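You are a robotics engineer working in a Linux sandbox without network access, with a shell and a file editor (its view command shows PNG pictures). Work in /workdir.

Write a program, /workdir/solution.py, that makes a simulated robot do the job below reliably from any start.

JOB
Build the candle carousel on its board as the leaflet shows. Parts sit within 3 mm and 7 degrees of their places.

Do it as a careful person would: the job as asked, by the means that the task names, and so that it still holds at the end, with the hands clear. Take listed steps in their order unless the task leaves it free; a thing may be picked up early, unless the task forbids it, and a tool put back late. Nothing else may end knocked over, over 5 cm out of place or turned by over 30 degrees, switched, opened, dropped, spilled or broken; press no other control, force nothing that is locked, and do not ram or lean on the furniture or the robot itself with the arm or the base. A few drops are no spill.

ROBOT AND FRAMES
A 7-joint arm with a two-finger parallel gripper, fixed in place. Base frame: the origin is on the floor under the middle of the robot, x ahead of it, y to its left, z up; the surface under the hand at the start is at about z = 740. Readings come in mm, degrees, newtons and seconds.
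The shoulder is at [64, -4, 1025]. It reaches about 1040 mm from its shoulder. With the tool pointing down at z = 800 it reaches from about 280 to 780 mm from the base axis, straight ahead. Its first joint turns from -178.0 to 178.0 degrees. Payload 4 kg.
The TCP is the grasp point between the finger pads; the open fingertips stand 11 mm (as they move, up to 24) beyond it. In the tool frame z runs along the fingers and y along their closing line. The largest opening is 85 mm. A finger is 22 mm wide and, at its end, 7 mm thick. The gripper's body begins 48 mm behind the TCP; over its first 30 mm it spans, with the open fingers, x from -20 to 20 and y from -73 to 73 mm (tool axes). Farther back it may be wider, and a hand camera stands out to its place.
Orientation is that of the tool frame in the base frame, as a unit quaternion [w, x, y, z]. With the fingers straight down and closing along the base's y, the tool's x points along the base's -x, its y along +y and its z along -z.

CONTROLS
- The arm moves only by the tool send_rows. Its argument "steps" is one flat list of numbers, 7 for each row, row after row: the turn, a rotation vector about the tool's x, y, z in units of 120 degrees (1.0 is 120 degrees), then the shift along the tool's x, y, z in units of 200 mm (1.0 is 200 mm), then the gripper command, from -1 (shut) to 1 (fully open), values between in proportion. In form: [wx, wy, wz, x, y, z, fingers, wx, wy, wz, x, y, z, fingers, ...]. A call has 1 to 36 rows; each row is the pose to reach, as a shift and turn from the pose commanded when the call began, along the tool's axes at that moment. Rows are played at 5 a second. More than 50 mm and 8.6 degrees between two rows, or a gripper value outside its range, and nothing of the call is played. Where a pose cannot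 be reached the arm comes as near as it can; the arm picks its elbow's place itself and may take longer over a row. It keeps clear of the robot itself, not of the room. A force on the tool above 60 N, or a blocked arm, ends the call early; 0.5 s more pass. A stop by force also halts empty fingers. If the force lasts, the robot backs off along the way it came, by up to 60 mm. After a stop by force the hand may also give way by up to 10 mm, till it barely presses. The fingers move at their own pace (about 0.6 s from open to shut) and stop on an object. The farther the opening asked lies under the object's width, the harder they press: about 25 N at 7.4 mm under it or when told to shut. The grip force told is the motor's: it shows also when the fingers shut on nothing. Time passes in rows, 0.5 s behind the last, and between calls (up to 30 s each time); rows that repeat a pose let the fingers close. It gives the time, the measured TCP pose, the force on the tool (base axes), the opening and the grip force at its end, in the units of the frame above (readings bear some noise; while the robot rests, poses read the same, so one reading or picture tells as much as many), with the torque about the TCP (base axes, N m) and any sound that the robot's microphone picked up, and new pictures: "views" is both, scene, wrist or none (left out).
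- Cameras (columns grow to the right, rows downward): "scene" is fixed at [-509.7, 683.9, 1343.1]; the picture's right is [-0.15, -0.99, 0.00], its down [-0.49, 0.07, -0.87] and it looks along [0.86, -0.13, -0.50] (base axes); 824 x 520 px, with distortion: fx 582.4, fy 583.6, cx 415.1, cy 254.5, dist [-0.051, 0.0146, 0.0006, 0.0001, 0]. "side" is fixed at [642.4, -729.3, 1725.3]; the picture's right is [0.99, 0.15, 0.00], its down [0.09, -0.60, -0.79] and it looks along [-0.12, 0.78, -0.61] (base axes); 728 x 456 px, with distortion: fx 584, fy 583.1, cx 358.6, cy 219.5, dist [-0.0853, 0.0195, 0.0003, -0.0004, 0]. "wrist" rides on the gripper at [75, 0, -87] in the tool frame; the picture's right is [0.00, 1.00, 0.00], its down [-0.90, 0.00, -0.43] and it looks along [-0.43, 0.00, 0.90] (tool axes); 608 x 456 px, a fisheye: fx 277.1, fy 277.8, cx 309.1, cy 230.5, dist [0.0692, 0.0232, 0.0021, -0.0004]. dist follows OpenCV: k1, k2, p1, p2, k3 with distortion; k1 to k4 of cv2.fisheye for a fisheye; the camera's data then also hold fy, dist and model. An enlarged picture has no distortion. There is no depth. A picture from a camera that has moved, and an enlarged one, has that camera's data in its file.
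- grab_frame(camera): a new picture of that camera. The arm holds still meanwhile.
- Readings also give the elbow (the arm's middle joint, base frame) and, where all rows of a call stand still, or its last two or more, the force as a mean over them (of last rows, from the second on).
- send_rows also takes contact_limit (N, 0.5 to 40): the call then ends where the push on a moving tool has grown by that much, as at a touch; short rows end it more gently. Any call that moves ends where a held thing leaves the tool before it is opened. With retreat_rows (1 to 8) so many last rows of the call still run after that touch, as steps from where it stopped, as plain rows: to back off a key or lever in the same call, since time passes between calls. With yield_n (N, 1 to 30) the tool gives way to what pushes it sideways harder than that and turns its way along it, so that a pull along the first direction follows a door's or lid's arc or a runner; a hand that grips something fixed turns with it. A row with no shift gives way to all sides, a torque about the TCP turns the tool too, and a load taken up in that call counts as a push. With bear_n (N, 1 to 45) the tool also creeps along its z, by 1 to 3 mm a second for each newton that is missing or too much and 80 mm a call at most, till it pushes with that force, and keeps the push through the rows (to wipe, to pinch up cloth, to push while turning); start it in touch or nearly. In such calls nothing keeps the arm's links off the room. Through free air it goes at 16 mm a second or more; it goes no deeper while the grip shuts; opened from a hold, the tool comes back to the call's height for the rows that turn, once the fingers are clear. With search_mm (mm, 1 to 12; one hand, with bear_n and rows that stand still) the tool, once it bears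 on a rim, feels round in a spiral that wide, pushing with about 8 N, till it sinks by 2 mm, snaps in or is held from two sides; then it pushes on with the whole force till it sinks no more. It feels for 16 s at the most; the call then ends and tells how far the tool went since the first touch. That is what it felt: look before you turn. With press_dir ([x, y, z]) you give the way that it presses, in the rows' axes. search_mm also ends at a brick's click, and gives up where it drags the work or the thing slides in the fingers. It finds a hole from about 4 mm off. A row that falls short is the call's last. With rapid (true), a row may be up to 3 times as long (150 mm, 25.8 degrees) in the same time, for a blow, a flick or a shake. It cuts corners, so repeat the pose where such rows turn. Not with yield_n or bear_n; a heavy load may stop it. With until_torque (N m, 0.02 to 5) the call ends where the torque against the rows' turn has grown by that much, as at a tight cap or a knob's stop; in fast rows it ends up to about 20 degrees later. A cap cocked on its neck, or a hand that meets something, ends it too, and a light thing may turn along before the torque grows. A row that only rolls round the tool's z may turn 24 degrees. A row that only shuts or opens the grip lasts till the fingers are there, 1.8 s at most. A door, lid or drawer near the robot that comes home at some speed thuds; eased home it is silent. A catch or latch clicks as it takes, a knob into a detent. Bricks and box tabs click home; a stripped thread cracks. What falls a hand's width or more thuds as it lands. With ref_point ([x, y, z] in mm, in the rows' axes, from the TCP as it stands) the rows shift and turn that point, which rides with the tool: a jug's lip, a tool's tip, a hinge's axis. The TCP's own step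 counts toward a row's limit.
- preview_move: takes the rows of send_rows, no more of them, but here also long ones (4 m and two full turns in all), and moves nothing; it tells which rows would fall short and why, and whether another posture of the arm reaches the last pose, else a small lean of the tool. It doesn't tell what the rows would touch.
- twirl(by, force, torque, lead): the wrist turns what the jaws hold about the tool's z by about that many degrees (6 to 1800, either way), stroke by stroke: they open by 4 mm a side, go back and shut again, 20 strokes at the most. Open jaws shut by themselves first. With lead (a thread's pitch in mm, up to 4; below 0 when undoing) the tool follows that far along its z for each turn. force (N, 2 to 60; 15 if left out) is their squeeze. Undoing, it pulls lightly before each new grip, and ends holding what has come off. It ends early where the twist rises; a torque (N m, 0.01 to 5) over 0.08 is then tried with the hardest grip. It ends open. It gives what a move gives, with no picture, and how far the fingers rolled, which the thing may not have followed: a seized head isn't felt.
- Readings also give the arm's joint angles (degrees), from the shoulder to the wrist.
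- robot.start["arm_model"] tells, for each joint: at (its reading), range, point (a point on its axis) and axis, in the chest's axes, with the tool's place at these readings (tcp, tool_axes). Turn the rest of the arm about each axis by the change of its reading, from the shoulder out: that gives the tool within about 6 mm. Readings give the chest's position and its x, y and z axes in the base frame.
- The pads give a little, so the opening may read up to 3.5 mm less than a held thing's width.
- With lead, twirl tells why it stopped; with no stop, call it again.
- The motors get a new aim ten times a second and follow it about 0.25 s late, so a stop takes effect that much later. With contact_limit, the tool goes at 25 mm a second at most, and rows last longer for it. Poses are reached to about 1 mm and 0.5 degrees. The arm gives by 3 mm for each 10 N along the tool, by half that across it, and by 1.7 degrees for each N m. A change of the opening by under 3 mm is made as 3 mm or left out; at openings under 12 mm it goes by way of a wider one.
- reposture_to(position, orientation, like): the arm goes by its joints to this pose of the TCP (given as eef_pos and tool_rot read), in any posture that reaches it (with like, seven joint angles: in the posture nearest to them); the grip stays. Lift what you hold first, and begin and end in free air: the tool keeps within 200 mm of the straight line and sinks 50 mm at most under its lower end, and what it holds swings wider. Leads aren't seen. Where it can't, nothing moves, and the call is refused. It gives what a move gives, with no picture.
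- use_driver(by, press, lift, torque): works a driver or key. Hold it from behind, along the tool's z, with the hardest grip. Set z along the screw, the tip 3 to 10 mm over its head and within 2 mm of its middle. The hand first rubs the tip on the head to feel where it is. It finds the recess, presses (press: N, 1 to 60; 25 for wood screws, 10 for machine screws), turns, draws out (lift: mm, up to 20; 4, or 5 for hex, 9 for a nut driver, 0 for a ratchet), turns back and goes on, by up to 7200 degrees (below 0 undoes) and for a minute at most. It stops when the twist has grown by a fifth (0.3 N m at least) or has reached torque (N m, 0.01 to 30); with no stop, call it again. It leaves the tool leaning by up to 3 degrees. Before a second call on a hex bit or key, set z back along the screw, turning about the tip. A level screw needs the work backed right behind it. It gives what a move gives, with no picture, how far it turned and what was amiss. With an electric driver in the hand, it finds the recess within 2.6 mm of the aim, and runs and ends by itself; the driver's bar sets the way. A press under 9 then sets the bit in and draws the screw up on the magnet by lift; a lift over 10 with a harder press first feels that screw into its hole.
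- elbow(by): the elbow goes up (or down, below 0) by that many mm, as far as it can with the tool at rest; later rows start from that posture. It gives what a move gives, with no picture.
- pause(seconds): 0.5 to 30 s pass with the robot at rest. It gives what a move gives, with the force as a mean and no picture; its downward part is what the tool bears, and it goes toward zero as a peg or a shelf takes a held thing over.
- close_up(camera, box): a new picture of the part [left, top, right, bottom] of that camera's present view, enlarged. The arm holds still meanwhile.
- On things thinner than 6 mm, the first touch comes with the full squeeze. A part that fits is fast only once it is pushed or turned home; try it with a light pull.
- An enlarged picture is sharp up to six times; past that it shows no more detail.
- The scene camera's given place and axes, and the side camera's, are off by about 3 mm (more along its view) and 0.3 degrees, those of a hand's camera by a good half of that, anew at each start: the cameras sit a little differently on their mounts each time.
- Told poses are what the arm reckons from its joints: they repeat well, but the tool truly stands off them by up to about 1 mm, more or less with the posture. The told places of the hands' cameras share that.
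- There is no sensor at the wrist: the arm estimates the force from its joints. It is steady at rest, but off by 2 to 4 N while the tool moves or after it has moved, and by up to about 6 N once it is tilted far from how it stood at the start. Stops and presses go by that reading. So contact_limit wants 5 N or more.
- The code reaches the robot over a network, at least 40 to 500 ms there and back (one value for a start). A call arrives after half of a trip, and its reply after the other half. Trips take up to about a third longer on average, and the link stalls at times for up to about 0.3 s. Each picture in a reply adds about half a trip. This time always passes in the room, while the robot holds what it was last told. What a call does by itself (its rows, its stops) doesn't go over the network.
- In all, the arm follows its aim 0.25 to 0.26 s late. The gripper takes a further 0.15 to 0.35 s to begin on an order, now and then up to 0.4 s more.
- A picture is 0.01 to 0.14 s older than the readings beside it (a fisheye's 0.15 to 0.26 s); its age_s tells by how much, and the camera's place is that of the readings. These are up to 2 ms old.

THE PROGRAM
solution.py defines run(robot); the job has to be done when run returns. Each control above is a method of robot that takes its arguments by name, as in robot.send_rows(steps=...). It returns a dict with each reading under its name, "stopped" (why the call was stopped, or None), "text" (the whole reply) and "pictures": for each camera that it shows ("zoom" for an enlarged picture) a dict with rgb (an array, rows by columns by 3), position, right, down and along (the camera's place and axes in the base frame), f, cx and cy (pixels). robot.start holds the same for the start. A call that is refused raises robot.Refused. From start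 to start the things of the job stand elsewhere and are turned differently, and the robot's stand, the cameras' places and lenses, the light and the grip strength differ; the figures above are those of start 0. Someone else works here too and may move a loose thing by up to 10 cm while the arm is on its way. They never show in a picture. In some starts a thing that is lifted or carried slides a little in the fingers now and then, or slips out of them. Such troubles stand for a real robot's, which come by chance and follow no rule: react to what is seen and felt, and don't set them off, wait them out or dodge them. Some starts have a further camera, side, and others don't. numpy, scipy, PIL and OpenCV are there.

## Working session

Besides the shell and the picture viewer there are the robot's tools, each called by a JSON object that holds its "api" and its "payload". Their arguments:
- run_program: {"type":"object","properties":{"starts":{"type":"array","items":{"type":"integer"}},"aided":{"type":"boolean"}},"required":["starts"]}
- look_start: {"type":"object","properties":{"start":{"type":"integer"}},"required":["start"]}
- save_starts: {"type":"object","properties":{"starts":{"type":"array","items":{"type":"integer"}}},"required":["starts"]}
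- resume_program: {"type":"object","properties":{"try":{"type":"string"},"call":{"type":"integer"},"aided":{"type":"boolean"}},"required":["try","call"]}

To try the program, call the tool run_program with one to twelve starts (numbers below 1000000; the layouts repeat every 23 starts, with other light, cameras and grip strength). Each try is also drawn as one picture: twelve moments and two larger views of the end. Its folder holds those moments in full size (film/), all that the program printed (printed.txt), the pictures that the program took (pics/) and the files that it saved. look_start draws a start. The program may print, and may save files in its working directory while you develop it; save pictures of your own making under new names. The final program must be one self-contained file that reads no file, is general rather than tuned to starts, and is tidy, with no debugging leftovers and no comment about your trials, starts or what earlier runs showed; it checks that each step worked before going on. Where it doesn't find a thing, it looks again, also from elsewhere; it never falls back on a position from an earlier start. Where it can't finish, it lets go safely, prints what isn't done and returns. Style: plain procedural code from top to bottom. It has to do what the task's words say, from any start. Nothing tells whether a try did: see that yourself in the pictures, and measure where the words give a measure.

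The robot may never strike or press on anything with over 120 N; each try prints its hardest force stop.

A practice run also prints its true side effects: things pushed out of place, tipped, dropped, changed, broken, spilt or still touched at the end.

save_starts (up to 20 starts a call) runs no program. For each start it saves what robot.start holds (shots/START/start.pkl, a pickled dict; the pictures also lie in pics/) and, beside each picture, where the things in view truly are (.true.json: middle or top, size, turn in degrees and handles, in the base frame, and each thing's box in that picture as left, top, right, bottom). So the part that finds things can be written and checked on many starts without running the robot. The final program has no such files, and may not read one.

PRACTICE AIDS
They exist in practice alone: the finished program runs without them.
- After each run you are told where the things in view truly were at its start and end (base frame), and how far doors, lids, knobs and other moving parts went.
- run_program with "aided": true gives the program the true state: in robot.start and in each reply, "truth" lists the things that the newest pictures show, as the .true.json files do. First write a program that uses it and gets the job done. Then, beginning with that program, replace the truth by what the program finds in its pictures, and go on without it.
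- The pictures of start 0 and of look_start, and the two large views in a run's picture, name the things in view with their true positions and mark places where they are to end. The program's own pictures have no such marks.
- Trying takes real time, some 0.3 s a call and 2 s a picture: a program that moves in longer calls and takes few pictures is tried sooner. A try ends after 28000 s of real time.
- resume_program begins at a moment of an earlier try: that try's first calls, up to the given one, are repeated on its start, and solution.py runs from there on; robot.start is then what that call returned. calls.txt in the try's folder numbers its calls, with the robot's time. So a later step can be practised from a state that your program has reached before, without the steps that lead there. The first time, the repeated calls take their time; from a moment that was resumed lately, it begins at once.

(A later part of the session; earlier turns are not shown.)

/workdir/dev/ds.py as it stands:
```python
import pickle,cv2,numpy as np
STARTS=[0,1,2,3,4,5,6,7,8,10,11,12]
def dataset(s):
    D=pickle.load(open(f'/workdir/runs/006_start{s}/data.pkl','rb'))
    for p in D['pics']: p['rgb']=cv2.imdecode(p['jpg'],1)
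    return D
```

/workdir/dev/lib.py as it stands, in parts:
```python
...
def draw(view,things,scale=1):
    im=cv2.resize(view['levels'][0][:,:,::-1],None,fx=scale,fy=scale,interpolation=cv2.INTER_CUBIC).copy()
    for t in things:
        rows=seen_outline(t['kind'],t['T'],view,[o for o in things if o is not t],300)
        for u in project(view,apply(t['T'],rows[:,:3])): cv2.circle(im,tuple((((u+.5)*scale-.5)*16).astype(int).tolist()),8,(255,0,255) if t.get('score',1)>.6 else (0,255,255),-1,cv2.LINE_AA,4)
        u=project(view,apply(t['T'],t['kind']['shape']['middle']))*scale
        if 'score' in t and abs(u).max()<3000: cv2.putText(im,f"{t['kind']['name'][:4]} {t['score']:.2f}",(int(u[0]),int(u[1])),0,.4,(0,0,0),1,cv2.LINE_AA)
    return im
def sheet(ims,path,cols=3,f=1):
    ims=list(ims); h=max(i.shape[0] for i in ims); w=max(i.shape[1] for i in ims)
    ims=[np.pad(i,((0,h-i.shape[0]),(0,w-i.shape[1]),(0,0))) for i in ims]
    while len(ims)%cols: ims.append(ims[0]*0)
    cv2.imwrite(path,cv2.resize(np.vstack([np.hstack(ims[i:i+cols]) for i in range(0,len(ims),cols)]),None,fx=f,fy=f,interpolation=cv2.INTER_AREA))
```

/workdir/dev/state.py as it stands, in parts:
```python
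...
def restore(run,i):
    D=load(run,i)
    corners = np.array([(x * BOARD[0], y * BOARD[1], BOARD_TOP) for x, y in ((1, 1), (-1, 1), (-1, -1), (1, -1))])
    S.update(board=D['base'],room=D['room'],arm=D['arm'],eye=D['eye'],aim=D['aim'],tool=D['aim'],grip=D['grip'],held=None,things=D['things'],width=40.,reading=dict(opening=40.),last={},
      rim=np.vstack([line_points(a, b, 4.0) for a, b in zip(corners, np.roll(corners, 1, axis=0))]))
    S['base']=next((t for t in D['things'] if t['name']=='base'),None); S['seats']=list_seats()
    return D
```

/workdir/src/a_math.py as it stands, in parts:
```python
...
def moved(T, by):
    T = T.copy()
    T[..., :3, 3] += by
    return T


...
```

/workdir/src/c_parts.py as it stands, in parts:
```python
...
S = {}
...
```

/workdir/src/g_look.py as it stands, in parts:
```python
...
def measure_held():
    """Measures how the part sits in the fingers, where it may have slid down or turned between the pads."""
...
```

```bash
cd /workdir && cat src/g_look.py
```

```text
# ---------------------------------------------------------------- looking

def wide_view(reply=None):
    reply = reply or S["robot"].grab_frame(camera="wrist")
    return make_view(reply["pictures"]["wrist"], S["tool"], S["reading"]["opening"])


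def close_view(points, margin=10):
    """An enlarged picture of the part of the hand camera's view that holds the points."""
    pixels = project(dict(S["lens"], told=S["tool"] @ S["eye"]), points)
    size = S["lens"]["size"]
    low, high = np.clip(pixels.min(0), 0, size), np.clip(pixels.max(0), 0, size)
    half = int(np.clip((high - low).max() * 0.54 + margin, 45, 200))
    middle = np.clip((low + high) / 2, half + 1, size - half - 1).astype(int)
    reply = S["robot"].close_up(camera="wrist", box=[int(v) for v in (*(middle - half), *(middle + half))])
    return make_view(reply["pictures"]["zoom"], S["tool"], S["reading"]["opening"])


def around(point, radius):
    return lambda points: np.linalg.norm((points - point)[:, :2], axis=1) < radius


def on_table(points):
    x, y, _ = on_board(points).T
    return (np.abs(x - 20) < 500) & (y > -215) & (y < 340)


def sight_base(view):
    """A rough pose of the base, from a view with the hand above the table."""
    found = detect(S["kinds"]["base"], [view], [], around(S["tool"][:3, 3], 420), S["table"] - TABLE_TOP + BOARD_TOP)
    return found[0]["T"] if found and found[0]["score"] > 0.6 else None


def find_base():
    """Finds the base, and with it the board and the true place of the hand camera."""
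    home, kind = S["aim"], S["kinds"]["base"]
    T = sight_base(S["lens"])
    for swivel, roll in ((0, 150), (-25, 0), (25, 0), (-50, 0), (50, 0)):
        if T is None:
            tool = turn("z", swivel) @ home @ turn("z", roll)
            play(paced(sweep(S["aim"], tool), 45) + [tool] * 2)
            T = sight_base(wide_view())
    if T is None:
        raise Trouble("the base was not found")
    top = np.r_[T[:2, 3], S["table"] - TABLE_TOP]
    outward, views = heading(top - S["arm"]["shoulder"]), []
    for roll, tilt in ((150, 0), (90, 20), (0, 0), (-90, 20)):
        tool = shift(*top) @ turn("z", outward + roll) @ turn("y", -tilt) @ turn("x", 180) @ shift(-15, 0, -185)
        play(paced(sweep(S["aim"], tool), 45) + [tool] * 3)
        views.append(close_view(apply(T, kind["shape"]["corners"]), 14))
    T = fit(kind, shift(*top) @ turn("z", heading(T[:3, 0])), views, (), 9, (9, 9, 9, 0.1, 0.1, 5), 1.0)[0]
    T = turned_to_marks(kind, T, views)
    base = dict(kind=kind, T=T if T[:3, 1] @ (top - S["arm"]["shoulder"]) > 0 else T @ turn("z", 180), seat=None)
    share = calibrate(base, views)
    log("base", base["T"][:3, 3], heading(base["T"][:3, 0]), share, S["mount"][:3, 3], np.degrees(rotvec(S["mount"][:3, :3])))  # DBG
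    keep("base", views, [base])  # DBG
    if share < 0.3:
        raise Trouble("the base could not be measured")
    S["base"], S["board"], S["things"] = base, base["T"], [base, dict(kind=S["kinds"]["racks"], T=base["T"], seat=None)]
    board = apply(base["T"], np.vstack([circle(r, BOARD_TOP) for r in (112, 125)]))
    pixels = [project(v, board[in_sight(v, board)]).astype(int) for v in views]
    grey = np.median(np.vstack([v["levels"][0][p[:, 1], p[:, 0]] for v, p in zip(views, pixels)]), axis=0)
    S["grey"] = np.float32(180 * np.clip(grey / grey.mean(), 0.92, 1.08))


def find_leaflet(views):
    """Points on the leaflet, which leans away from its lower edge on the table behind the board."""
    grid = np.stack(np.meshgrid(np.arange(-650, 450, 5.0), np.arange(175, 400, 5.0), [TABLE_TOP]), -1)[:, :, 0]
    points = apply(S["board"], grid.reshape(-1, 3))
    votes = np.zeros(len(points))
    for view in views:
        seen = np.flatnonzero(in_sight(view, points))
        seen = seen[~behind_things(view, points[seen], loose())]
        paper = read_map(view, METAL, project(view, points[seen])) * read_map(view, WHITE, project(view, points[seen]))
        votes[seen] += np.where(paper > 0.35, 1, -read_map(view, BLUE, project(view, points[seen])))
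    paper = cv2.morphologyEx(np.uint8(votes > 0).reshape(grid.shape[:2]), cv2.MORPH_CLOSE, np.ones((7, 7)))
    paper = cv2.morphologyEx(paper, cv2.MORPH_OPEN, np.ones((6, 12)))
    edge = grid[paper.argmax(0), np.arange(paper.shape[1])][paper.any(0)]
    return apply(S["board"], (edge[:, None] + np.outer(np.arange(0, 285, 6), [0, 0.42, 1])).reshape(-1, 3))


def in_racks(kind):
    """Poses at which a part may stand in its rack."""
    B = S["board"]
    return {"post": [B @ shift(x, 116, -9) for x in (170, 235, 300)],
            "vane": [B @ shift(-125.7 - 46 * k, 35, -1.5) @ turn("z", 90) @ turn("y", 2) for k in range(6)]}.get(kind["name"], [])


def lacking(kind):
    return kind["number"] - sum(t["kind"] is kind for t in S["things"])


def add_found(kind, views, allowed, any_way, guesses=(), least=0.55):
    """Looks in the views for parts of a kind that are not known yet."""
    if lacking(kind):
        found = detect(kind, views, S["things"], allowed, S["board"][2, 3] + BOARD_TOP, guesses, any_way)
        found = [t for t in found if t["score"] > least and (cloud_of(t)[:, 2] - ground(cloud_of(t))).min() > -16]
        log("found", kind["name"], any_way, [(on_board(middle_of(t)).round(), round(t["score"], 2)) for t in found])  # DBG
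        S["things"] += found[:lacking(kind)]


def survey(rows=(-90, 150)):
    """Looks over the whole work place and lists the loose parts."""
    B, views = S["board"], []
    S["things"] = [t for t in others(*[t for t in loose() if t["score"] < 0.7])]
    places = [(x, rows[0]) for x in (390, 210, 30, -150, -330)] + [(x, rows[1]) for x in (-330, -150, 30, 210, 390)]
    for x, y in places + [(280, rows[1] + 90)]:
        point = apply(B, [x, y, BOARD_TOP])
        try:
            travel(viewpoint(point[None], 330, lean=17.0 * (y > 0), least=B[2, 3] + 175), views="wrist")
            views.append(wide_view(S["reading"]))
        except Trouble as trouble:
            print("No view of one part of the table:", trouble)
    kinds = [k for k in S["kinds"].values() if "holds" in k]
    for kind in kinds:
        add_found(kind, views, on_table, False, in_racks(kind), 0.66)
    for kind in kinds:
        add_found(kind, views, on_table, True, least=0.45)
    S["room"] = find_leaflet(views)
    keep("survey", views, S["things"])  # DBG


def search_near(kind, point):
    """Looks for a missing part round the place where it was last."""
    point, views = np.r_[point[:2], ground(point)], []
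    for _ in range(3):
        travel(viewpoint(point[None], 270, [camera(v)[:3, 3] for v in views], lean=17.0), views="wrist")
        views.append(wide_view(S["reading"]))
    keep_track(views)
    add_found(kind, views, around(point, 260), True)
    keep("search", views, S["things"])  # DBG


def keep_track(views):
    """Finds again the loose parts that the views no longer show in their places."""
    for thing in loose():
        near, was = best_views(views, middle_of(thing)), middle_of(thing)
        if near and filled(thing["kind"], thing["T"], near, others(thing)) < 0.3:
            log("not in its place", thing["kind"]["name"], on_board(was))  # DBG
            S["things"], S["last"][thing["kind"]["name"]] = others(thing), was
            add_found(thing["kind"], views, around(was, 160), True, [thing["T"]])


def rivals(thing):
    """Poses that a part's pose is easily mistaken for."""
    kind, T = thing["kind"], thing["T"]
    about = shift(*kind["shape"]["middle"])
    turns = {"vane": [turn("x", a) for a in range(40, 360, 40)], "post": [turn("x", 180)]}.get(kind["name"], [])
    return [T @ about @ R @ inverse(about) for R in turns]


def inspect(thing):
    """Measures a loose part from two sides. Gives the close views; raises where it is not there."""
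    kind, points = thing["kind"], cloud_of(thing)
    close, wide = [], []
    for count in range(3):
        eyes = [camera(v)[:3, 3] for v in close]
        travel(viewpoint(points, 160 + kind["shape"]["radius"], eyes, thing, 17.0), views="wrist")
        wide.append(wide_view(S["reading"]))
        close.append(close_view(points, 22))
        if count == 0:
            continue
        best = judged(kind, thing["T"], close, others(thing), 8.0)
        for T in rivals(thing) if best["score"] < 0.85 else []:
            best = max(best, judged(kind, T, close, others(thing), 8.0), key=lambda t: t["score"])
        best["T"], share = fit(kind, best["T"], close, others(thing), 2.0)
        log("inspect", kind["name"], on_board(middle_of(best)), "tilt", angle(best["T"][:3, 2], UP), "score", best["score"], share, "moved", gap(kind, thing["T"], best["T"]))  # DBG
        keep("inspect", close, others(thing) + [best])  # DBG
        if best["score"] > 0.72 or best["score"] < 0.3:
            break
    if best["score"] > 0.55:
        thing.update(T=best["T"], score=best["score"])
        known, S["held"] = S["held"], thing
        keep_track(wide)
        S["held"] = known
        return close
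    S["things"], S["last"][kind["name"]] = others(thing), middle_of(thing)
    keep_track(wide)
    add_found(kind, wide, around(middle_of(thing), 160), True)
    keep("lost", wide, S["things"])  # DBG
    raise Trouble(f"the {kind['name']} is not where it was seen")


def check_hold():
    if S["reading"]["opening"] < 2.0:
        raise Trouble(f"the {S['held']['kind']['name']} has slipped out of the fingers")


def measure_held():
    """Measures how the part sits in the fingers, where it may have slid down or turned between the pads."""
    check_hold()
    kind = S["held"]["kind"]
    view = close_view(apply(S["tool"] @ S["grip"], kind["cloud"]), 14)
    level = turn("y", np.degrees(np.arctan2(S["tool"][2, 0], -S["tool"][2, 2])))
    own = dict(view, told=level @ inverse(S["tool"]) @ view["told"], tool=level)
    slides = [shift(x, 0, z) for x, z in ((0, 0), (0, 6), (5, 2), (-5, 2), (0, 12))]
    best = (0.0, S["grip"])
    for slide in slides + [turn("y", a) for a in (-10, 10, -22, 22, -40, 40)]:
        T, share = fit(kind, slide @ level @ S["grip"], [own], (), 4.0, (0.6, 0.4, 2.5, 1, 3, 1), 0.05)
        T, share = fit(kind, T, [own], (), 1.0, (0.5, 0.4, 1.0, 1, 2, 1), 0.05)
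        best = max(best, (share * min(filled(kind, T, [own]) / 0.7, 1), inverse(level) @ T), key=lambda b: b[0])
        if best[0] > 0.75:
            break
    log("held", kind["name"], "score", best[0], "tip moved", best[1][:3, 3] - S["grip"][:3, 3], np.degrees(rotvec(best[1][:3, :3] @ S["grip"][:3, :3].T)))  # DBG
    keep("held", [view], [dict(kind=kind, T=S["tool"] @ best[1], score=best[0])])  # DBG
    if best[0] < 0.4:
        raise Trouble(f"the {kind['name']} sits badly in the fingers")
    S["grip"] = best[1]
```

```bash
cd /workdir && cat src/h_act.py; cat dev/dbg.py dev/show.py dev/state.py
```

```text
# ---------------------------------------------------------------- the seats

def list_seats():
    """The places of the parts in the leaflet's order, each relative to the part that carries it."""
    seats = []

    def add(name, on, T):
        seats.append(dict(kind=S["kinds"][name], on=on, T=T, thing=None, goes=0))
        return seats[-1]
    for x, y in ((50, 50), (-50, 50), (-50, -50), (50, -50)):
        add("tealight", None, shift(x, y, -6))
    turntable = add("turntable", None, shift(0, 0, -10) @ turn("z", 30))
    for a in (0, 120, 240):
        add("tree", turntable, turn("z", a) @ shift(30.8, 0, 17))
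    for x in (66, -66):
        add("post", None, shift(x, 0, -13))
    beam = add("beam", None, shift(0, 0, 115))
    hub = add("hub", add("spindle", beam, shift(0, 0, -100)), shift(0, 0, 148))
    for a in (0, 180, 60, 240, 120, 300):
        add("vane", hub, turn("z", a) @ shift(21, 0, 16))
    return seats


def drawn_at(seat):
    """The part's pose as the leaflet shows it."""
    return (drawn_at(seat["on"]) if seat["on"] else S["base"]["T"]) @ seat["T"]


def carrier(seat):
    return seat["on"]["thing"] if seat["on"] else S["base"]


def goal_of(seat):
    """The part's pose on its carrier as that really stands."""
    if carrier(seat) is None:
        return drawn_at(seat)
    T = carrier(seat)["T"] @ seat["T"]
    if seat["kind"]["name"] == "hub":
        T = alike(S["kinds"]["spindle"], T, drawn_at(seat))
    return T


def alike(kind, T, wanted):
    """Of the poses that look the same as T, the one nearest to the wanted."""
    if not kind["count"]:
        return T @ turn("z", heading((inverse(T) @ wanted)[:3, 0]))
    return min(T @ likenesses(kind), key=lambda A: apart(A, wanted)[1])


def stand_at(thing, T):
    """Notes a new pose of a built-in part, and of all that it carries."""
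    thing["T"] = T
    for seat in S["seats"]:
        if seat["thing"] and carrier(seat) is thing:
            stand_at(seat["thing"], alike(seat["kind"], goal_of(seat), seat["thing"]["T"]))


def measure_built(thing, views):
    """Fits a part that carries others, since it may have turned or shifted. Gives the share that fits."""
    kind, built = thing["kind"], [t for t in others(thing) if t["seat"] or t is S["held"]]
    give = np.array({"base": (1, 1, 0.05, 0.01, 0.01, 1), "spindle": (1, 1, 0.2, 0.6, 0.6, 0.1),
                     "beam": (1, 1, 0.2, 0.1, 0.1, 1)}.get(kind["name"], (1, 1, 0.2, 0.7, 0.7, 6)))
    T, share = fit(kind, thing["T"], views, built, 3.0, give, 0.1, 260)
    if share < 0.5:
        T, share = fit(kind, thing["T"], views, built, 8.0, give * [3, 3, 1, 1, 1, 3], 0.1, 260)
    if kind["count"] > 2:
        riders = [s for s in S["seats"] if s["thing"] and carrier(s) is thing]
        T = max(turned_to_marks(kind, T, views, [t for t in built if t is S["held"]]) @ likenesses(kind),
                key=lambda A: sum(filled(s["kind"], A @ s["T"], views) for s in riders) - apart(A, thing["T"])[1] / 400)
        stand_at(thing, pose(T[:3, :3], thing["T"][:3, 3]))
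        T, share = fit(kind, T, views, built, 1.5, give, 0.1, 400)
    log("built", kind["name"], "share", share, "moved", T[:3, 3] - thing["T"][:3, 3], np.degrees(rotvec(T[:3, :3] @ thing["T"][:3, :3].T)), "yaw", heading((inverse(S["board"]) @ T)[:3, 0]), "at", on_board(T[:3, 3]), "tilt", angle(T[:3, 2], UP))  # DBG
    keep("built", views, built + [dict(kind=kind, T=T, score=share)])  # DBG
    if share > 0.4:
        stand_at(thing, T)
    return share


def seen_seated(seat, views):
    """Fits the part in its seat. Gives whether it sits right, and its pose."""
    kind, thing = seat["kind"], seat["thing"]
    if kind["count"] > 2:
        measure_built(thing, views)
    T, share = fit(kind, thing["T"], views, others(thing), 4.0, (2, 2, 2, 4, 4, 4), 0.4)
    goal = goal_of(seat)
    off = np.linalg.norm(apply(T, kind["shape"]["middle"]) - apply(alike(kind, goal, T), kind["shape"]["middle"]))
    off = np.linalg.norm(T[:3, 3] - goal[:3, 3]) if kind["name"] == "vane" else off
    score = share * min(filled(kind, T, views, others(thing)) / 0.7, 1)
    log("seated", kind["name"], "score", score, "off", off, (inverse(goal) @ T)[:3, 3], "tilt", angle(T[:3, 2], goal[:3, 2]), "yaw", heading((inverse(drawn_at(seat)) @ T)[:3, 0]))  # DBG
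    keep("seated", views, others(thing) + [dict(kind=kind, T=T, score=score)])  # DBG
    return score > 0.5 and off < 2.5 and angle(T[:3, 2], goal[:3, 2]) < 6, T


def check_seat(seat, views=()):
    """Looks at a part in its seat, from more sides while in doubt; frees the seat where it is not in."""
    thing, views = seat["thing"], list(views)
    points = cloud_of(thing)
    right, T = seen_seated(seat, views) if views else (False, thing["T"])
    while not right and len(views) < 3:
        travel(viewpoint(points, 160 + thing["kind"]["shape"]["radius"], [camera(v)[:3, 3] for v in views], thing, 40.0))
        views.append(close_view(points, 16))
        right, T = seen_seated(seat, views)
    if not right:
        seat["thing"], thing["seat"], thing["T"], thing["score"] = None, None, T, 0.6
        for other in S["seats"]:
            if other["on"] is seat and other["thing"]:
                check_seat(other)
    return right


# ---------------------------------------------------------------- taking and setting down

def let_go(width):
    """Opens the fingers and draws them back."""
    thing = S["held"]
    if thing:
        thing["T"], S["held"] = S["tool"] @ S["grip"], None
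    set_fingers(width, 3)
    move(S["aim"] @ shift(0, 0, -BACK), 10, rest=2)


def pick(thing, plan, views):
    """Takes the part as planned and lifts it clear."""
    kind, width = thing["kind"], plan["width"]
    held_at = inverse(thing["T"]) @ plan["tool"]
    log("plan", kind["name"], plan["cost"], plan["parts"], "spare", plan["spare"], "tilts", angle(plan["tool"][:3, 2], -UP), angle(plan["place"][:3, 2], -UP), "tcp in part", plan["G"][:3, 3])  # DBG
    S["width"] = width + plan["spare"]
    travel(plan["tool"] @ shift(0, 0, -BACK))
    view = close_view(cloud_of(thing), 14)
    painted = filled(kind, thing["T"], [view], others(thing))
    T, share = fit(kind, thing["T"], views + [view], others(thing), 2.5)
    T, share = fit(kind, T, [view], others(thing), 1.5, (0.5, 0.5, 0.3, 0.3, 0.3, 0.5), 0.1)
    log("last look", kind["name"], "painted", painted, "share", share, "moved", gap(kind, thing["T"], T))  # DBG
    keep("last", [view], others(thing) + [dict(kind=kind, T=T, score=share)])  # DBG
    if painted < 0.5 or share < 0.4:
        raise Trouble(f"the {kind['name']} has moved")
    thing["T"] = T
    start, there = S["aim"], T @ held_at
    move(aim_for(there @ shift(0, 0, 8 - BACK)), 8, rest=1)
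    if not move(aim_for(there), 5, rest=1, contact_limit=10) and apart(S["tool"], there)[0] > 2.0:
        move(start, 8)
        raise Trouble(f"the hand met something at the {kind['name']}")
    set_fingers(0, 3)
    if not -4.0 < S["reading"]["opening"] - width < 2.0:
        let_go(width + plan["spare"] + 4)
        raise Trouble(f"the fingers missed the {kind['name']}")
    S["held"], S["hold"] = thing, width
    S["grip"] = moved(inverse(plan["G"]), (inverse(S["tool"]) @ T @ held_at)[:3, 3] * [1, 0, 1])
    if not move(moved(S["aim"], 30 * UP), 6, rest=2):
        raise Trouble(f"the {kind['name']} could not be lifted")
    measure_held()


def place_for(targets, rise):
    """The best of the targets for the part as it is held: the part's pose and the spare opening."""
    poses, extra = spread_out(S["held"]["kind"], targets)
    cloud = obstacles(others(S["held"]), *[T[:3, 3] for T, _ in targets])
    stand = best_stand(dict(G=inverse(S["grip"]), width=S["hold"]), poses, extra, cloud, rise, PLACE_TILT + 8)
    return stand and (poses[stand[1]], stand[2])


def tool_with(T, height=0.0):
    """The tool pose that puts the held part so high over the pose T."""
    return moved(T, height * UP) @ inverse(S["grip"])


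def height_over(T):
    return (S["tool"] @ S["grip"])[2, 3] - T[2, 3]


def line_up(T, heights):
    """Goes down in steps, each of which trims the held part's place over the pose T."""
    for height in heights:
        move(aim_for(tool_with(T, height)), 4, rest=2)
        log("   lined up", (S["tool"] @ S["grip"])[:2, 3] - T[:2, 3])  # DBG


def lower(T, height, speed, limit):
    """Goes straight down till the held part stands that high over T or meets something."""
    free = move(moved(S["aim"], (height - height_over(T)) * UP), speed, rest=1, contact_limit=limit)
    check_hold()
    return free


def lay_down(targets):
    """Lays the held part down at one of the targets."""
    place = place_for(targets, 30.0) if targets else None
    if not place:
        return False
    T, spare = place
    travel(tool_with(T, 25))
    measure_held()
    line_up(T, [8])
    lower(T, -0.5, 1.5, 6.0)
    log("laid", S["held"]["kind"]["name"], height_over(T))  # DBG
    let_go(S["hold"] + spare)
    return True


def hover_over(seat):
    """Brings the held part over its seat and measures both. Gives the part's goal and the spare opening."""
    kind, height = seat["kind"], seat["kind"]["sink"] + 15.0
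    for _ in range(3):
        place = place_for([(goal_of(seat), 0.0)], height)
        if not place:
            raise Trouble(f"no room to set the {kind['name']} in as it is held")
        planned, spare = place
        hover = tool_with(planned, height)
        aside = moved(hover, -42 * unit((hover[:3, :3] @ S["eye"][:3, 3]) * [1, 1, 0]))
        travel(aside if kind["name"] == "hub" else hover)
        check_hold()
        S["held"]["T"] = S["tool"] @ S["grip"]
        if measure_built(carrier(seat), [close_view(cloud_of(carrier(seat)))]) < 0.4:
            S["unsure"] = True
        goal = alike(kind, goal_of(seat), planned)
        if gap(kind, goal, planned) < 8:
            break
    if kind["name"] == "hub":
        move(hover, 12, rest=2)
    measure_held()
    return alike(kind, goal, S["tool"] @ S["grip"]), spare


def press_in(seat, goal, aside, limit):
    """Lowers the held part into its seat, so far aside of it (along and across the hand). True when it is home."""
    sink, across = seat["kind"]["sink"], unit(S["tool"][:3, 1] * [1, 1, 0])
    goal = moved(goal, aside[0] * np.cross(across, UP) + aside[1] * across)
    line_up(goal, [sink + 9, sink + 3])
    if sink < 50 or (lower(goal, sink - 8, 1.5, limit) and lower(goal, 30, 5, limit)):
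        lower(goal, -4, 1.5, limit)
    log("insert", seat["kind"]["name"], aside, "height", height_over(goal), "force", S["reading"]["wrist_force"], "side", ((S["tool"] @ S["grip"])[:2, 3] - goal[:2, 3]))  # DBG
    if height_over(goal) < 2.0:
        return True
    move(moved(S["aim"], (sink + 15 - height_over(goal)) * UP), 5, rest=2)
    return False


def insert(seat):
    """Sets the held part into its seat, lets go of it and checks it."""
    thing, kind = S["held"], seat["kind"]
    for aside, limit in (((0, 0), 10), ((0, 0), 16), ((1.8, 0), 12), ((-1.8, 0), 12), ((0, 1.8), 12), ((0, -1.8), 12)):
        goal, spare = hover_over(seat)
        if press_in(seat, goal, aside, limit):
            break
    else:
        raise Trouble(f"the {kind['name']} does not go into its seat")
    let_go(S["hold"] + spare)
    thing["seat"], seat["thing"] = seat, thing
    thing["T"] = alike(kind, goal_of(seat), drawn_at(seat))
    if not check_seat(seat, [close_view(cloud_of(thing), 16)]):
        raise Trouble(f"the {kind['name']} does not sit right")


def seat_for(thing):
    seats = [s for s in S["seats"] if s["kind"] is thing["kind"]]
    return next((s for s in seats if not s["thing"]), seats[0])


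def shift_part(thing, views):
    """Lays a part down elsewhere, where it is out of the way and can be taken for its seat."""
    for targets in ways_on(thing, seat_for(thing)) if can_take(thing, others(thing)) else []:
        plan = plan_move(thing, targets, others(thing))
        if plan:
            pick(thing, plan, views)
            if not lay_down(targets):
                raise Trouble(f"no room to lay the {thing['kind']['name']} down")
            return True
    return False


def work_on(seat):
    """One step toward filling a seat: finding a part, clearing the way, turning the part or setting it in."""
    kind = seat["kind"]
    if not loose(kind):
        if kind["name"] in S["last"]:
            search_near(kind, S["last"].pop(kind["name"]))
        else:
            S["surveys"] += 1
            survey((-90 - 45 * (S["surveys"] % 2), 150 + 50 * (S["surveys"] % 2)))
        return
    thing = max(loose(kind), key=lambda t: (not in_the_way(kind, t["T"], t), t["score"] > 0.7,
                                            kind["name"] == "tree" and t["T"][2, 2] < 0.7, t["score"]))
    cover = in_the_way(kind, thing["T"], thing) + in_the_way(kind, goal_of(seat), thing)
    if cover and shift_part(cover[0], inspect(cover[0])):
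        return
    views = inspect(thing)
    plan = plan_move(thing, [(goal_of(seat), 0.0)], others(thing), kind["sink"] + 15.0)
    if plan:
        pick(thing, plan, views)
        insert(seat)
    elif not shift_part(thing, views):
        near = sorted((cKDTree(cloud_of(t)).query(middle_of(thing))[0], k, t) for k, t in enumerate(loose()) if t is not thing)
        near = [t for distance, _, t in near if distance < 170]
        near = [t for t in near if can_take(thing, others(thing, t))] or near * can_take(thing, others(thing, *near))
        if not any(shift_part(t, inspect(t)) for t in near):
            thing["score"] = 0.5
            raise Trouble(f"no grip on the {kind['name']}")


def recover():
    """After trouble: notes a lost part, or lays down the one that is still held."""
    thing = S["held"]
    if thing and S["reading"]["opening"] < 2.0:
        S["held"], S["things"], S["unsure"] = None, others(thing), True
        S["last"][thing["kind"]["name"]] = S["tool"][:3, 3]
        set_fingers(40)
    elif thing:
        thing["T"] = S["tool"] @ S["grip"]
        if not lay_down(free_places(thing)):
            raise Trouble("no place to lay the part down")


def review():
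    """Looks at all that is built from three sides and frees the seats whose parts are not in."""
    S["unsure"] = False
    built = [seat for seat in S["seats"] if seat["thing"]]
    points, views = np.vstack([cloud_of(S["base"])] + [cloud_of(seat["thing"]) for seat in built]), []
    for _ in range(3 * bool(built)):
        travel(viewpoint(points, 200 + 0.7 * np.ptp(points[:, 2]), [camera(v)[:3, 3] for v in views], lean=45.0))
        views.append(close_view(points))
    if views:
        measure_built(S["base"], views)
    for seat in built:
        if seat["thing"] and not seen_seated(seat, views)[0]:
            check_seat(seat)


def build():
    """Fills the seats in their order. Stops at a seat that takes too many goes."""
    for _ in range(150):
        if S["reading"]["time"] == S.get("stuck") and S["held"]: return  # DBG
        S["stuck"] = S["reading"]["time"]  # DBG
        seat = next((s for s in S["seats"] if not s["thing"]), None)
        try:
            if S["held"]:
                recover()
            elif S["unsure"] or seat is None:
                review()
                if all(s["thing"] for s in S["seats"]):
                    return
            elif seat["goes"] >= 14:
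                return
            else:
                seat["goes"] += 1
                log("=== seat", seat["kind"]["name"], S["seats"].index(seat) if False else "", "go", seat["goes"], "t", S["reading"]["time"], "cpu", time.process_time())  # DBG
                work_on(seat)
        except Trouble as trouble:
            print(f"At {S['reading']['time']:.0f} s: {trouble}.")
            log("TROUBLE", trouble)  # DBG


def prepare(robot):
    S.clear()
    S.update(robot=robot, mount=np.eye(4), grey=np.float32([180] * 3), width=85.0, held=None, table=740.0,
             room=np.zeros((0, 3)), last={}, surveys=0, unsure=False)
    take_reading(robot.start)
    S["aim"], S["lens"] = S["tool"], wide_view(robot.start)
    S["eye"] = inverse(S["tool"]) @ S["lens"]["told"]
    corners = np.array([(x * BOARD[0], y * BOARD[1], BOARD_TOP) for x, y in ((1, 1), (-1, 1), (-1, -1), (1, -1))])
    S["rim"] = np.vstack([line_points(a, b, 4.0) for a, b in zip(corners, np.roll(corners, 1, axis=0))])
    learn_arm()
    describe_kit()
    S["seats"] = list_seats()


def run(robot):
    prepare(robot)
    try:
        find_base()
        survey()
        build()
    except Trouble as trouble:
        print(f"Stopped: {trouble}.")
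    missing = [seat["kind"]["name"] for seat in S["seats"] if not seat["thing"]]
    print("Not done: " + ", ".join(missing) if missing else "The carousel is built.")
import time, pickle, os  # DBG
QUIET = ('time','eef_pos','tool_rot','wrist_force','mean force','moment','opening','grasp_force','joint angles','elbow','chest position','chest axes',"joints allow a turn about the tool's z of")  # DBG
np.set_printoptions(suppress=True, precision=2, linewidth=250)  # DBG
LOG = []  # DBG
def log(*a):  # DBG
    if not LOG: LOG.append(open('log.txt', 'w'))  # DBG
    print(*[round(float(x), 2) if isinstance(x, (float, np.floating)) else tuple(round(float(y), 2) for y in x) if isinstance(x, tuple) else x for x in a], file=LOG[0], flush=True)  # DBG
KEPT = [0]  # DBG
def keep(tag, views, things):  # DBG
    os.makedirs('keep', exist_ok=True); KEPT[0] += 1  # DBG
    vs = [dict({k: v[k] for k in ('told','tool','opening','f','centre','size','bend')}, jpg=cv2.imencode('.jpg', v['levels'][0], [1, 96, cv2.IMWRITE_JPEG_SAMPLING_FACTOR, cv2.IMWRITE_JPEG_SAMPLING_FACTOR_444])[1]) for v in views]  # DBG
    ts = [dict(name=t['kind']['name'], T=t['T'], score=t.get('score', 1), seated=t.get('seat') is not None) for t in things]  # DBG
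    pickle.dump(dict(tag=tag, views=vs, things=ts, mount=S['mount'], grey=S['grey'], base=S.get('board'), room=S['room'][::3], grip=S.get('grip'), arm=S['arm'], eye=S['eye'], aim=S['aim']), open(f'keep/{KEPT[0]:03d}_{tag}.pkl', 'wb'))  # DBG
    log('   kept', KEPT[0], tag)  # DBG
# usage: show.py run idx... -> v/s.png
import sys,glob
exec(open('/workdir/dev/lib.py').read())
np.set_printoptions(suppress=True,precision=2,linewidth=250)
def kit():
    import os
    describe_kit(); return S['kinds']
K=kit()
def load(run,i):
    D=pickle.load(open(glob.glob(f'/workdir/runs/{run}/keep/{int(i):03d}_*')[0],'rb'))
    S['mount'],S['grey']=D['mount'],D['grey']
    vs=[]
    for v in D['views']:
        v=dict(v,levels=[cv2.imdecode(v['jpg'],1)],maps={})
        for _ in range(3): v['levels'].append(cv2.pyrDown(v['levels'][-1]))
        vs.append(v)
    D['views']=vs; D['things']=[dict(t,kind=K[t['name']],seat=None) for t in D['things']]
    return D
if __name__=='__main__' and sys.argv[0].endswith('show.py'):
    ims=[]; run=sys.argv[1]; f=1; cols=3
    for a in sys.argv[2:]:
        if a.startswith('f='): f=float(a[2:]); continue
        if a.startswith('c='): cols=int(a[2:]); continue
        if '_start' in a: run=a; continue
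        raw=a.endswith('r'); D=load(run,a.rstrip('r'))
        for v in D['views']:
            im=draw(v,[] if raw else [t for t in D['things'] if t['name']!='racks'])
            cv2.putText(im,f"{run[4:]} {a} {D['tag']}",(4,14),0,.5,(0,255,255),1,cv2.LINE_AA); ims.append(im)
    sheet(ims,'/workdir/v/s.png',min(cols,len(ims)),f)
exec(open('/workdir/dev/show.py').read().split("if __name__")[0])
for f in ('e_arm','f_plan','g_look','h_act'): exec(compile(open(f'/workdir/src/{f}.py').read(),f,'exec'))
exec(open('/workdir/dev/why.py').read())
def keep(*a): pass
def restore(run,i):
    D=load(run,i)
    corners = np.array([(x * BOARD[0], y * BOARD[1], BOARD_TOP) for x, y in ((1, 1), (-1, 1), (-1, -1), (1, -1))])
    S.update(board=D['base'],room=D['room'],arm=D['arm'],eye=D['eye'],aim=D['aim'],tool=D['aim'],grip=D['grip'],held=None,things=D['things'],width=40.,reading=dict(opening=40.),last={},
      rim=np.vstack([line_points(a, b, 4.0) for a, b in zip(corners, np.roll(corners, 1, axis=0))]))
    S['base']=next((t for t in D['things'] if t['name']=='base'),None); S['seats']=list_seats()
    return D
```

```bash
cd /workdir && cat /tmp/t.py; cat dev/lib.py; ls runs/008_start7/keep; python dev/show.py 008_start7 5 5r 17 17r c=4 f=0.8
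```

```text
exec(open('/workdir/dev/state.py').read())
for run in ('008_start7','008_start0','008_start2','008_start5'):
    for f in sorted(glob.glob(f'runs/{run}/keep/*_held.pkl'))[:6]:
        i=int(f.split('/')[-1][:3]); D=restore(run,i); v=D['views'][0]; t=D['things'][0]
        if t['name']!='tealight' or not glob.glob(f'runs/{run}/keep/{i-1:03d}_last*'): continue
        S['held']=t; S['tool']=v['tool']; close_view=lambda *a:v; S['grip']=moved(S['grip'],S['grip'][:3,2]*-2.3); VERB[0]=1; measure_held()
D=restore('008_start0',40); t=D['things'][-1]; P=free_places(t); print(len(P),[(on_board(T[:3,3]),T[2,:3],c) for T,c in P[:3]])
S['held']=t; S['grip']=load('008_start0',42)['grip']; S['hold']=20.; print(place_for(P,30.))
sheet([draw(v,[t for t in D['things'] if t['name'] not in('racks','base')]) for D in [load('008_start2',2)] for v in D['views']],'v/s.png',4,.8)
import sys,time,pickle
sys.path.insert(0,'/workdir/dev')
VERB=[0]
def log(*a):
    if VERB[0]: print(*a)
for f in ('a_math','b_shape','c_parts','d_vision'): exec(compile(open(f'/workdir/src/{f}.py').read(),f,'exec'))
from ds import *
S['mount']=np.eye(4); S['grey']=np.float32([180,180,180])
def draw(view,things,scale=1):
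    im=cv2.resize(view['levels'][0][:,:,::-1],None,fx=scale,fy=scale,interpolation=cv2.INTER_CUBIC).copy()
    for t in things:
        rows=seen_outline(t['kind'],t['T'],view,[o for o in things if o is not t],300)
        for u in project(view,apply(t['T'],rows[:,:3])): cv2.circle(im,tuple((((u+.5)*scale-.5)*16).astype(int).tolist()),8,(255,0,255) if t.get('score',1)>.6 else (0,255,255),-1,cv2.LINE_AA,4)
        u=project(view,apply(t['T'],t['kind']['shape']['middle']))*scale
        if 'score' in t and abs(u).max()<3000: cv2.putText(im,f"{t['kind']['name'][:4]} {t['score']:.2f}",(int(u[0]),int(u[1])),0,.4,(0,0,0),1,cv2.LINE_AA)
    return im
def sheet(ims,path,cols=3,f=1):
    ims=list(ims); h=max(i.shape[0] for i in ims); w=max(i.shape[1] for i in ims)
    ims=[np.pad(i,((0,h-i.shape[0]),(0,w-i.shape[1]),(0,0))) for i in ims]
    while len(ims)%cols: ims.append(ims[0]*0)
    cv2.imwrite(path,cv2.resize(np.vstack([np.hstack(ims[i:i+cols]) for i in range(0,len(ims),cols)]),None,fx=f,fy=f,interpolation=cv2.INTER_AREA))
001_base.pkl
002_survey.pkl
003_inspect.pkl
004_last.pkl
005_held.pkl
006_held.pkl
007_carrier.pkl
008_seated.pkl
009_seated.pkl
010_seated.pkl
011_inspect.pkl
012_last.pkl
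013_held.pkl
014_held.pkl
015_inspect.pkl
016_last.pkl
017_held.pkl
018_held.pkl
019_carrier.pkl
020_held.pkl
021_carrier.pkl
022_seated.pkl
023_seated.pkl
024_seated.pkl
025_inspect.pkl
026_last.pkl
027_held.pkl
028_held.pkl
029_inspect.pkl
030_last.pkl
031_held.pkl
032_held.pkl
033_carrier.pkl
034_held.pkl
035_carrier.pkl
036_seated.pkl
037_seated.pkl
038_seated.pkl
039_inspect.pkl
040_last.pkl
041_held.pkl
042_held.pkl
043_inspect.pkl
044_last.pkl
045_held.pkl
046_held.pkl
047_carrier.pkl
048_held.pkl
049_carrier.pkl
050_seated.pkl
051_seated.pkl
052_seated.pkl
053_inspect.pkl
054_last.pkl
055_held.pkl
056_held.pkl
057_inspect.pkl
058_last.pkl
059_held.pkl
060_held.pkl
061_carrier.pkl
062_held.pkl
063_carrier.pkl
064_seated.pkl
065_seated.pkl
066_seated.pkl
067_inspect.pkl
068_last.pkl
069_held.pkl
070_held.pkl
071_inspect.pkl
072_last.pkl
073_held.pkl
074_held.pkl
075_carrier.pkl
076_held.pkl
077_carrier.pkl
078_seated.pkl
079_seated.pkl
080_seated.pkl
081_inspect.pkl
082_last.pkl
083_held.pkl
084_held.pkl
085_inspect.pkl
086_last.pkl
087_held.pkl
088_held.pkl
089_carrier.pkl
090_held.pkl
091_carrier.pkl
092_held.pkl
093_inspect.pkl
094_last.pkl
095_held.pkl
096_held.pkl
097_carrier.pkl
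098_held.pkl
```

View /workdir/v/s.png

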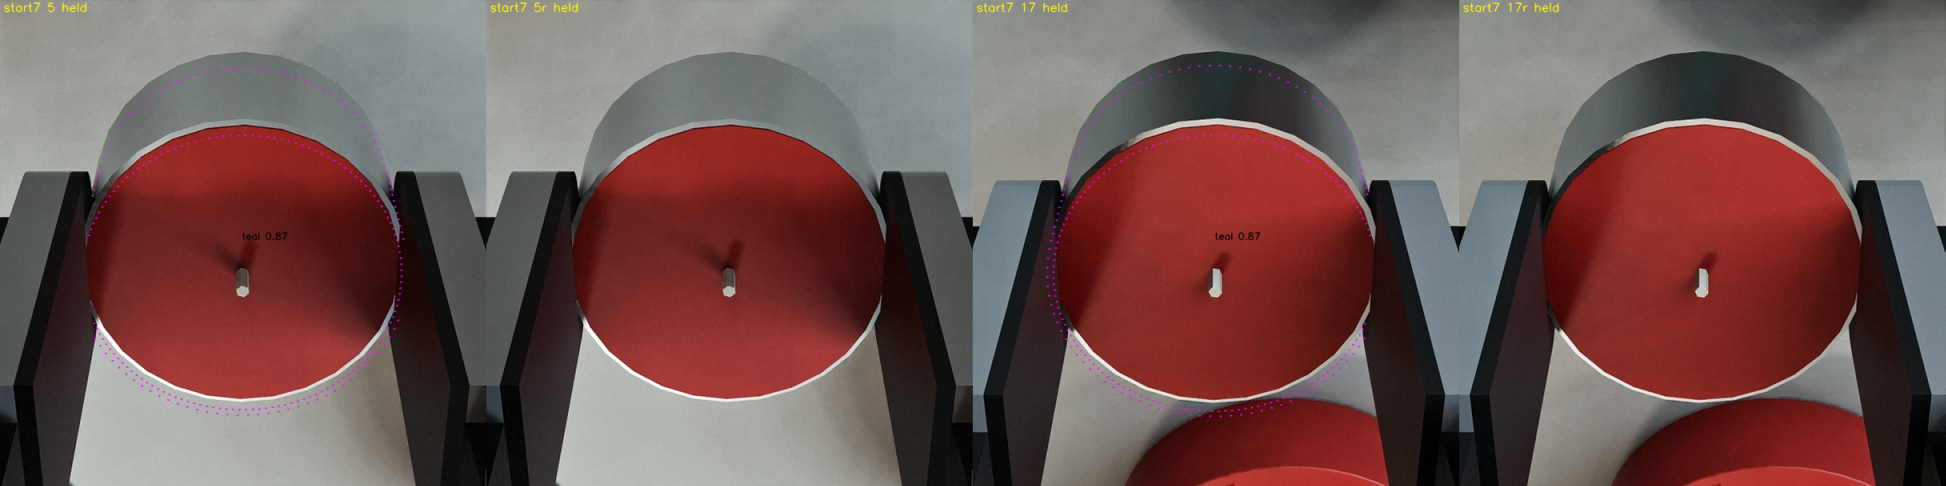

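```bash
cd /workdir && cat > /tmp/t.py <<'E'
exec(open('/workdir/dev/state.py').read())
ims=[]
for run in ('008_start7','008_start5','008_start0'):
    n=0
    for f in sorted(glob.glob(f'runs/{run}/keep/*_held.pkl'))[:6]:
        i=int(f.split('/')[-1][:3]); D=restore(run,i); v=D['views'][0]; t=D['things'][0]
        if t['name']!='tealight' or not glob.glob(f'runs/{run}/keep/{i-1:03d}_last*'): continue
        S['held']=t; S['tool']=v['tool']; close_view=lambda *a:v; S['grip']=moved(S['grip'],S['grip'][:3,2]*-2.3); VERB[0]=1
        print(run,i,S['grip'][:3,3],S['grip'][:3,2],v['tool'][:3,2])
        if n<1: ims.append(draw(v,[dict(t,T=v['tool']@S['grip'])]))
        measure_held()
        if n<1: ims.append(draw(v,[dict(t,T=v['tool']@S['grip'])]))
        n+=1
sheet(ims,'v/s.png',3,1)
E
python /tmp/t.py
```

```text
008_start7 5 [-0.36  0.   34.71] [-0.  0. -1.] [ 0.  0. -1.]
held tealight score 0.8766695389732716 tip moved [-5.44 -0.54  4.75] [ 0.03 -4.35  0.01]
008_start7 13 [ 0.53  0.   33.32] [-0.  0. -1.] [ 0.1   0.08 -0.99]
held tealight score 0.8614798458432215 tip moved [-1.11  0.18  0.19] [ 0.01 -0.27 -0.01]
008_start7 17 [ 0.17  0.   34.87] [-0.  0. -1.] [-0.  0. -1.]
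held tealight score 0.8205964543729491 tip moved [-5.01  0.56  4.84] [ 0.39 -5.28  0.01]
008_start5 5 [ 7.76  0.   34.78] [-0.26  0.   -0.97] [-0.26  0.04 -0.96]
held tealight score 0.7991006252409818 tip moved [-0.26 -0.27  0.14] [-0.03 -0.05  0.  ]
008_start5 15 [-0.15  0.   33.51] [-0.  0. -1.] [ 0.   -0.02 -1.  ]
held tealight score 0.7711375487904529 tip moved [-4.78 -0.4   3.36] [-0.33 -4.21 -0.  ]
008_start5 19 [-0.03  0.   34.57] [-0.  0. -1.] [-0.01 -0.02 -1.  ]
held tealight score 0.8549445902850642 tip moved [-0.48 -0.31 -0.63] [ 0.02 -0.32 -0.  ]
008_start0 5 [-0.37  0.   34.91] [-0.  0. -1.] [-0. -0. -1.]
held tealight score 0.9074845072769336 tip moved [-0.49 -0.7  -0.23] [-0.44 -0.68 -0.01]
008_start0 11 [ 0.79  0.   34.79] [-0.  0. -1.] [-0.   -0.01 -1.  ]
held tealight score 0.8842930990446671 tip moved [-0.24 -0.78  0.44] [-0.4  -0.13 -0.  ]
008_start0 17 [ 0.33  0.   35.55] [-0.  0. -1.] [-0. -0. -1.]
held tealight score 0.9009988845399993 tip moved [-0.43 -0.69  0.25] [-0.01 -0.8   0.  ]
```

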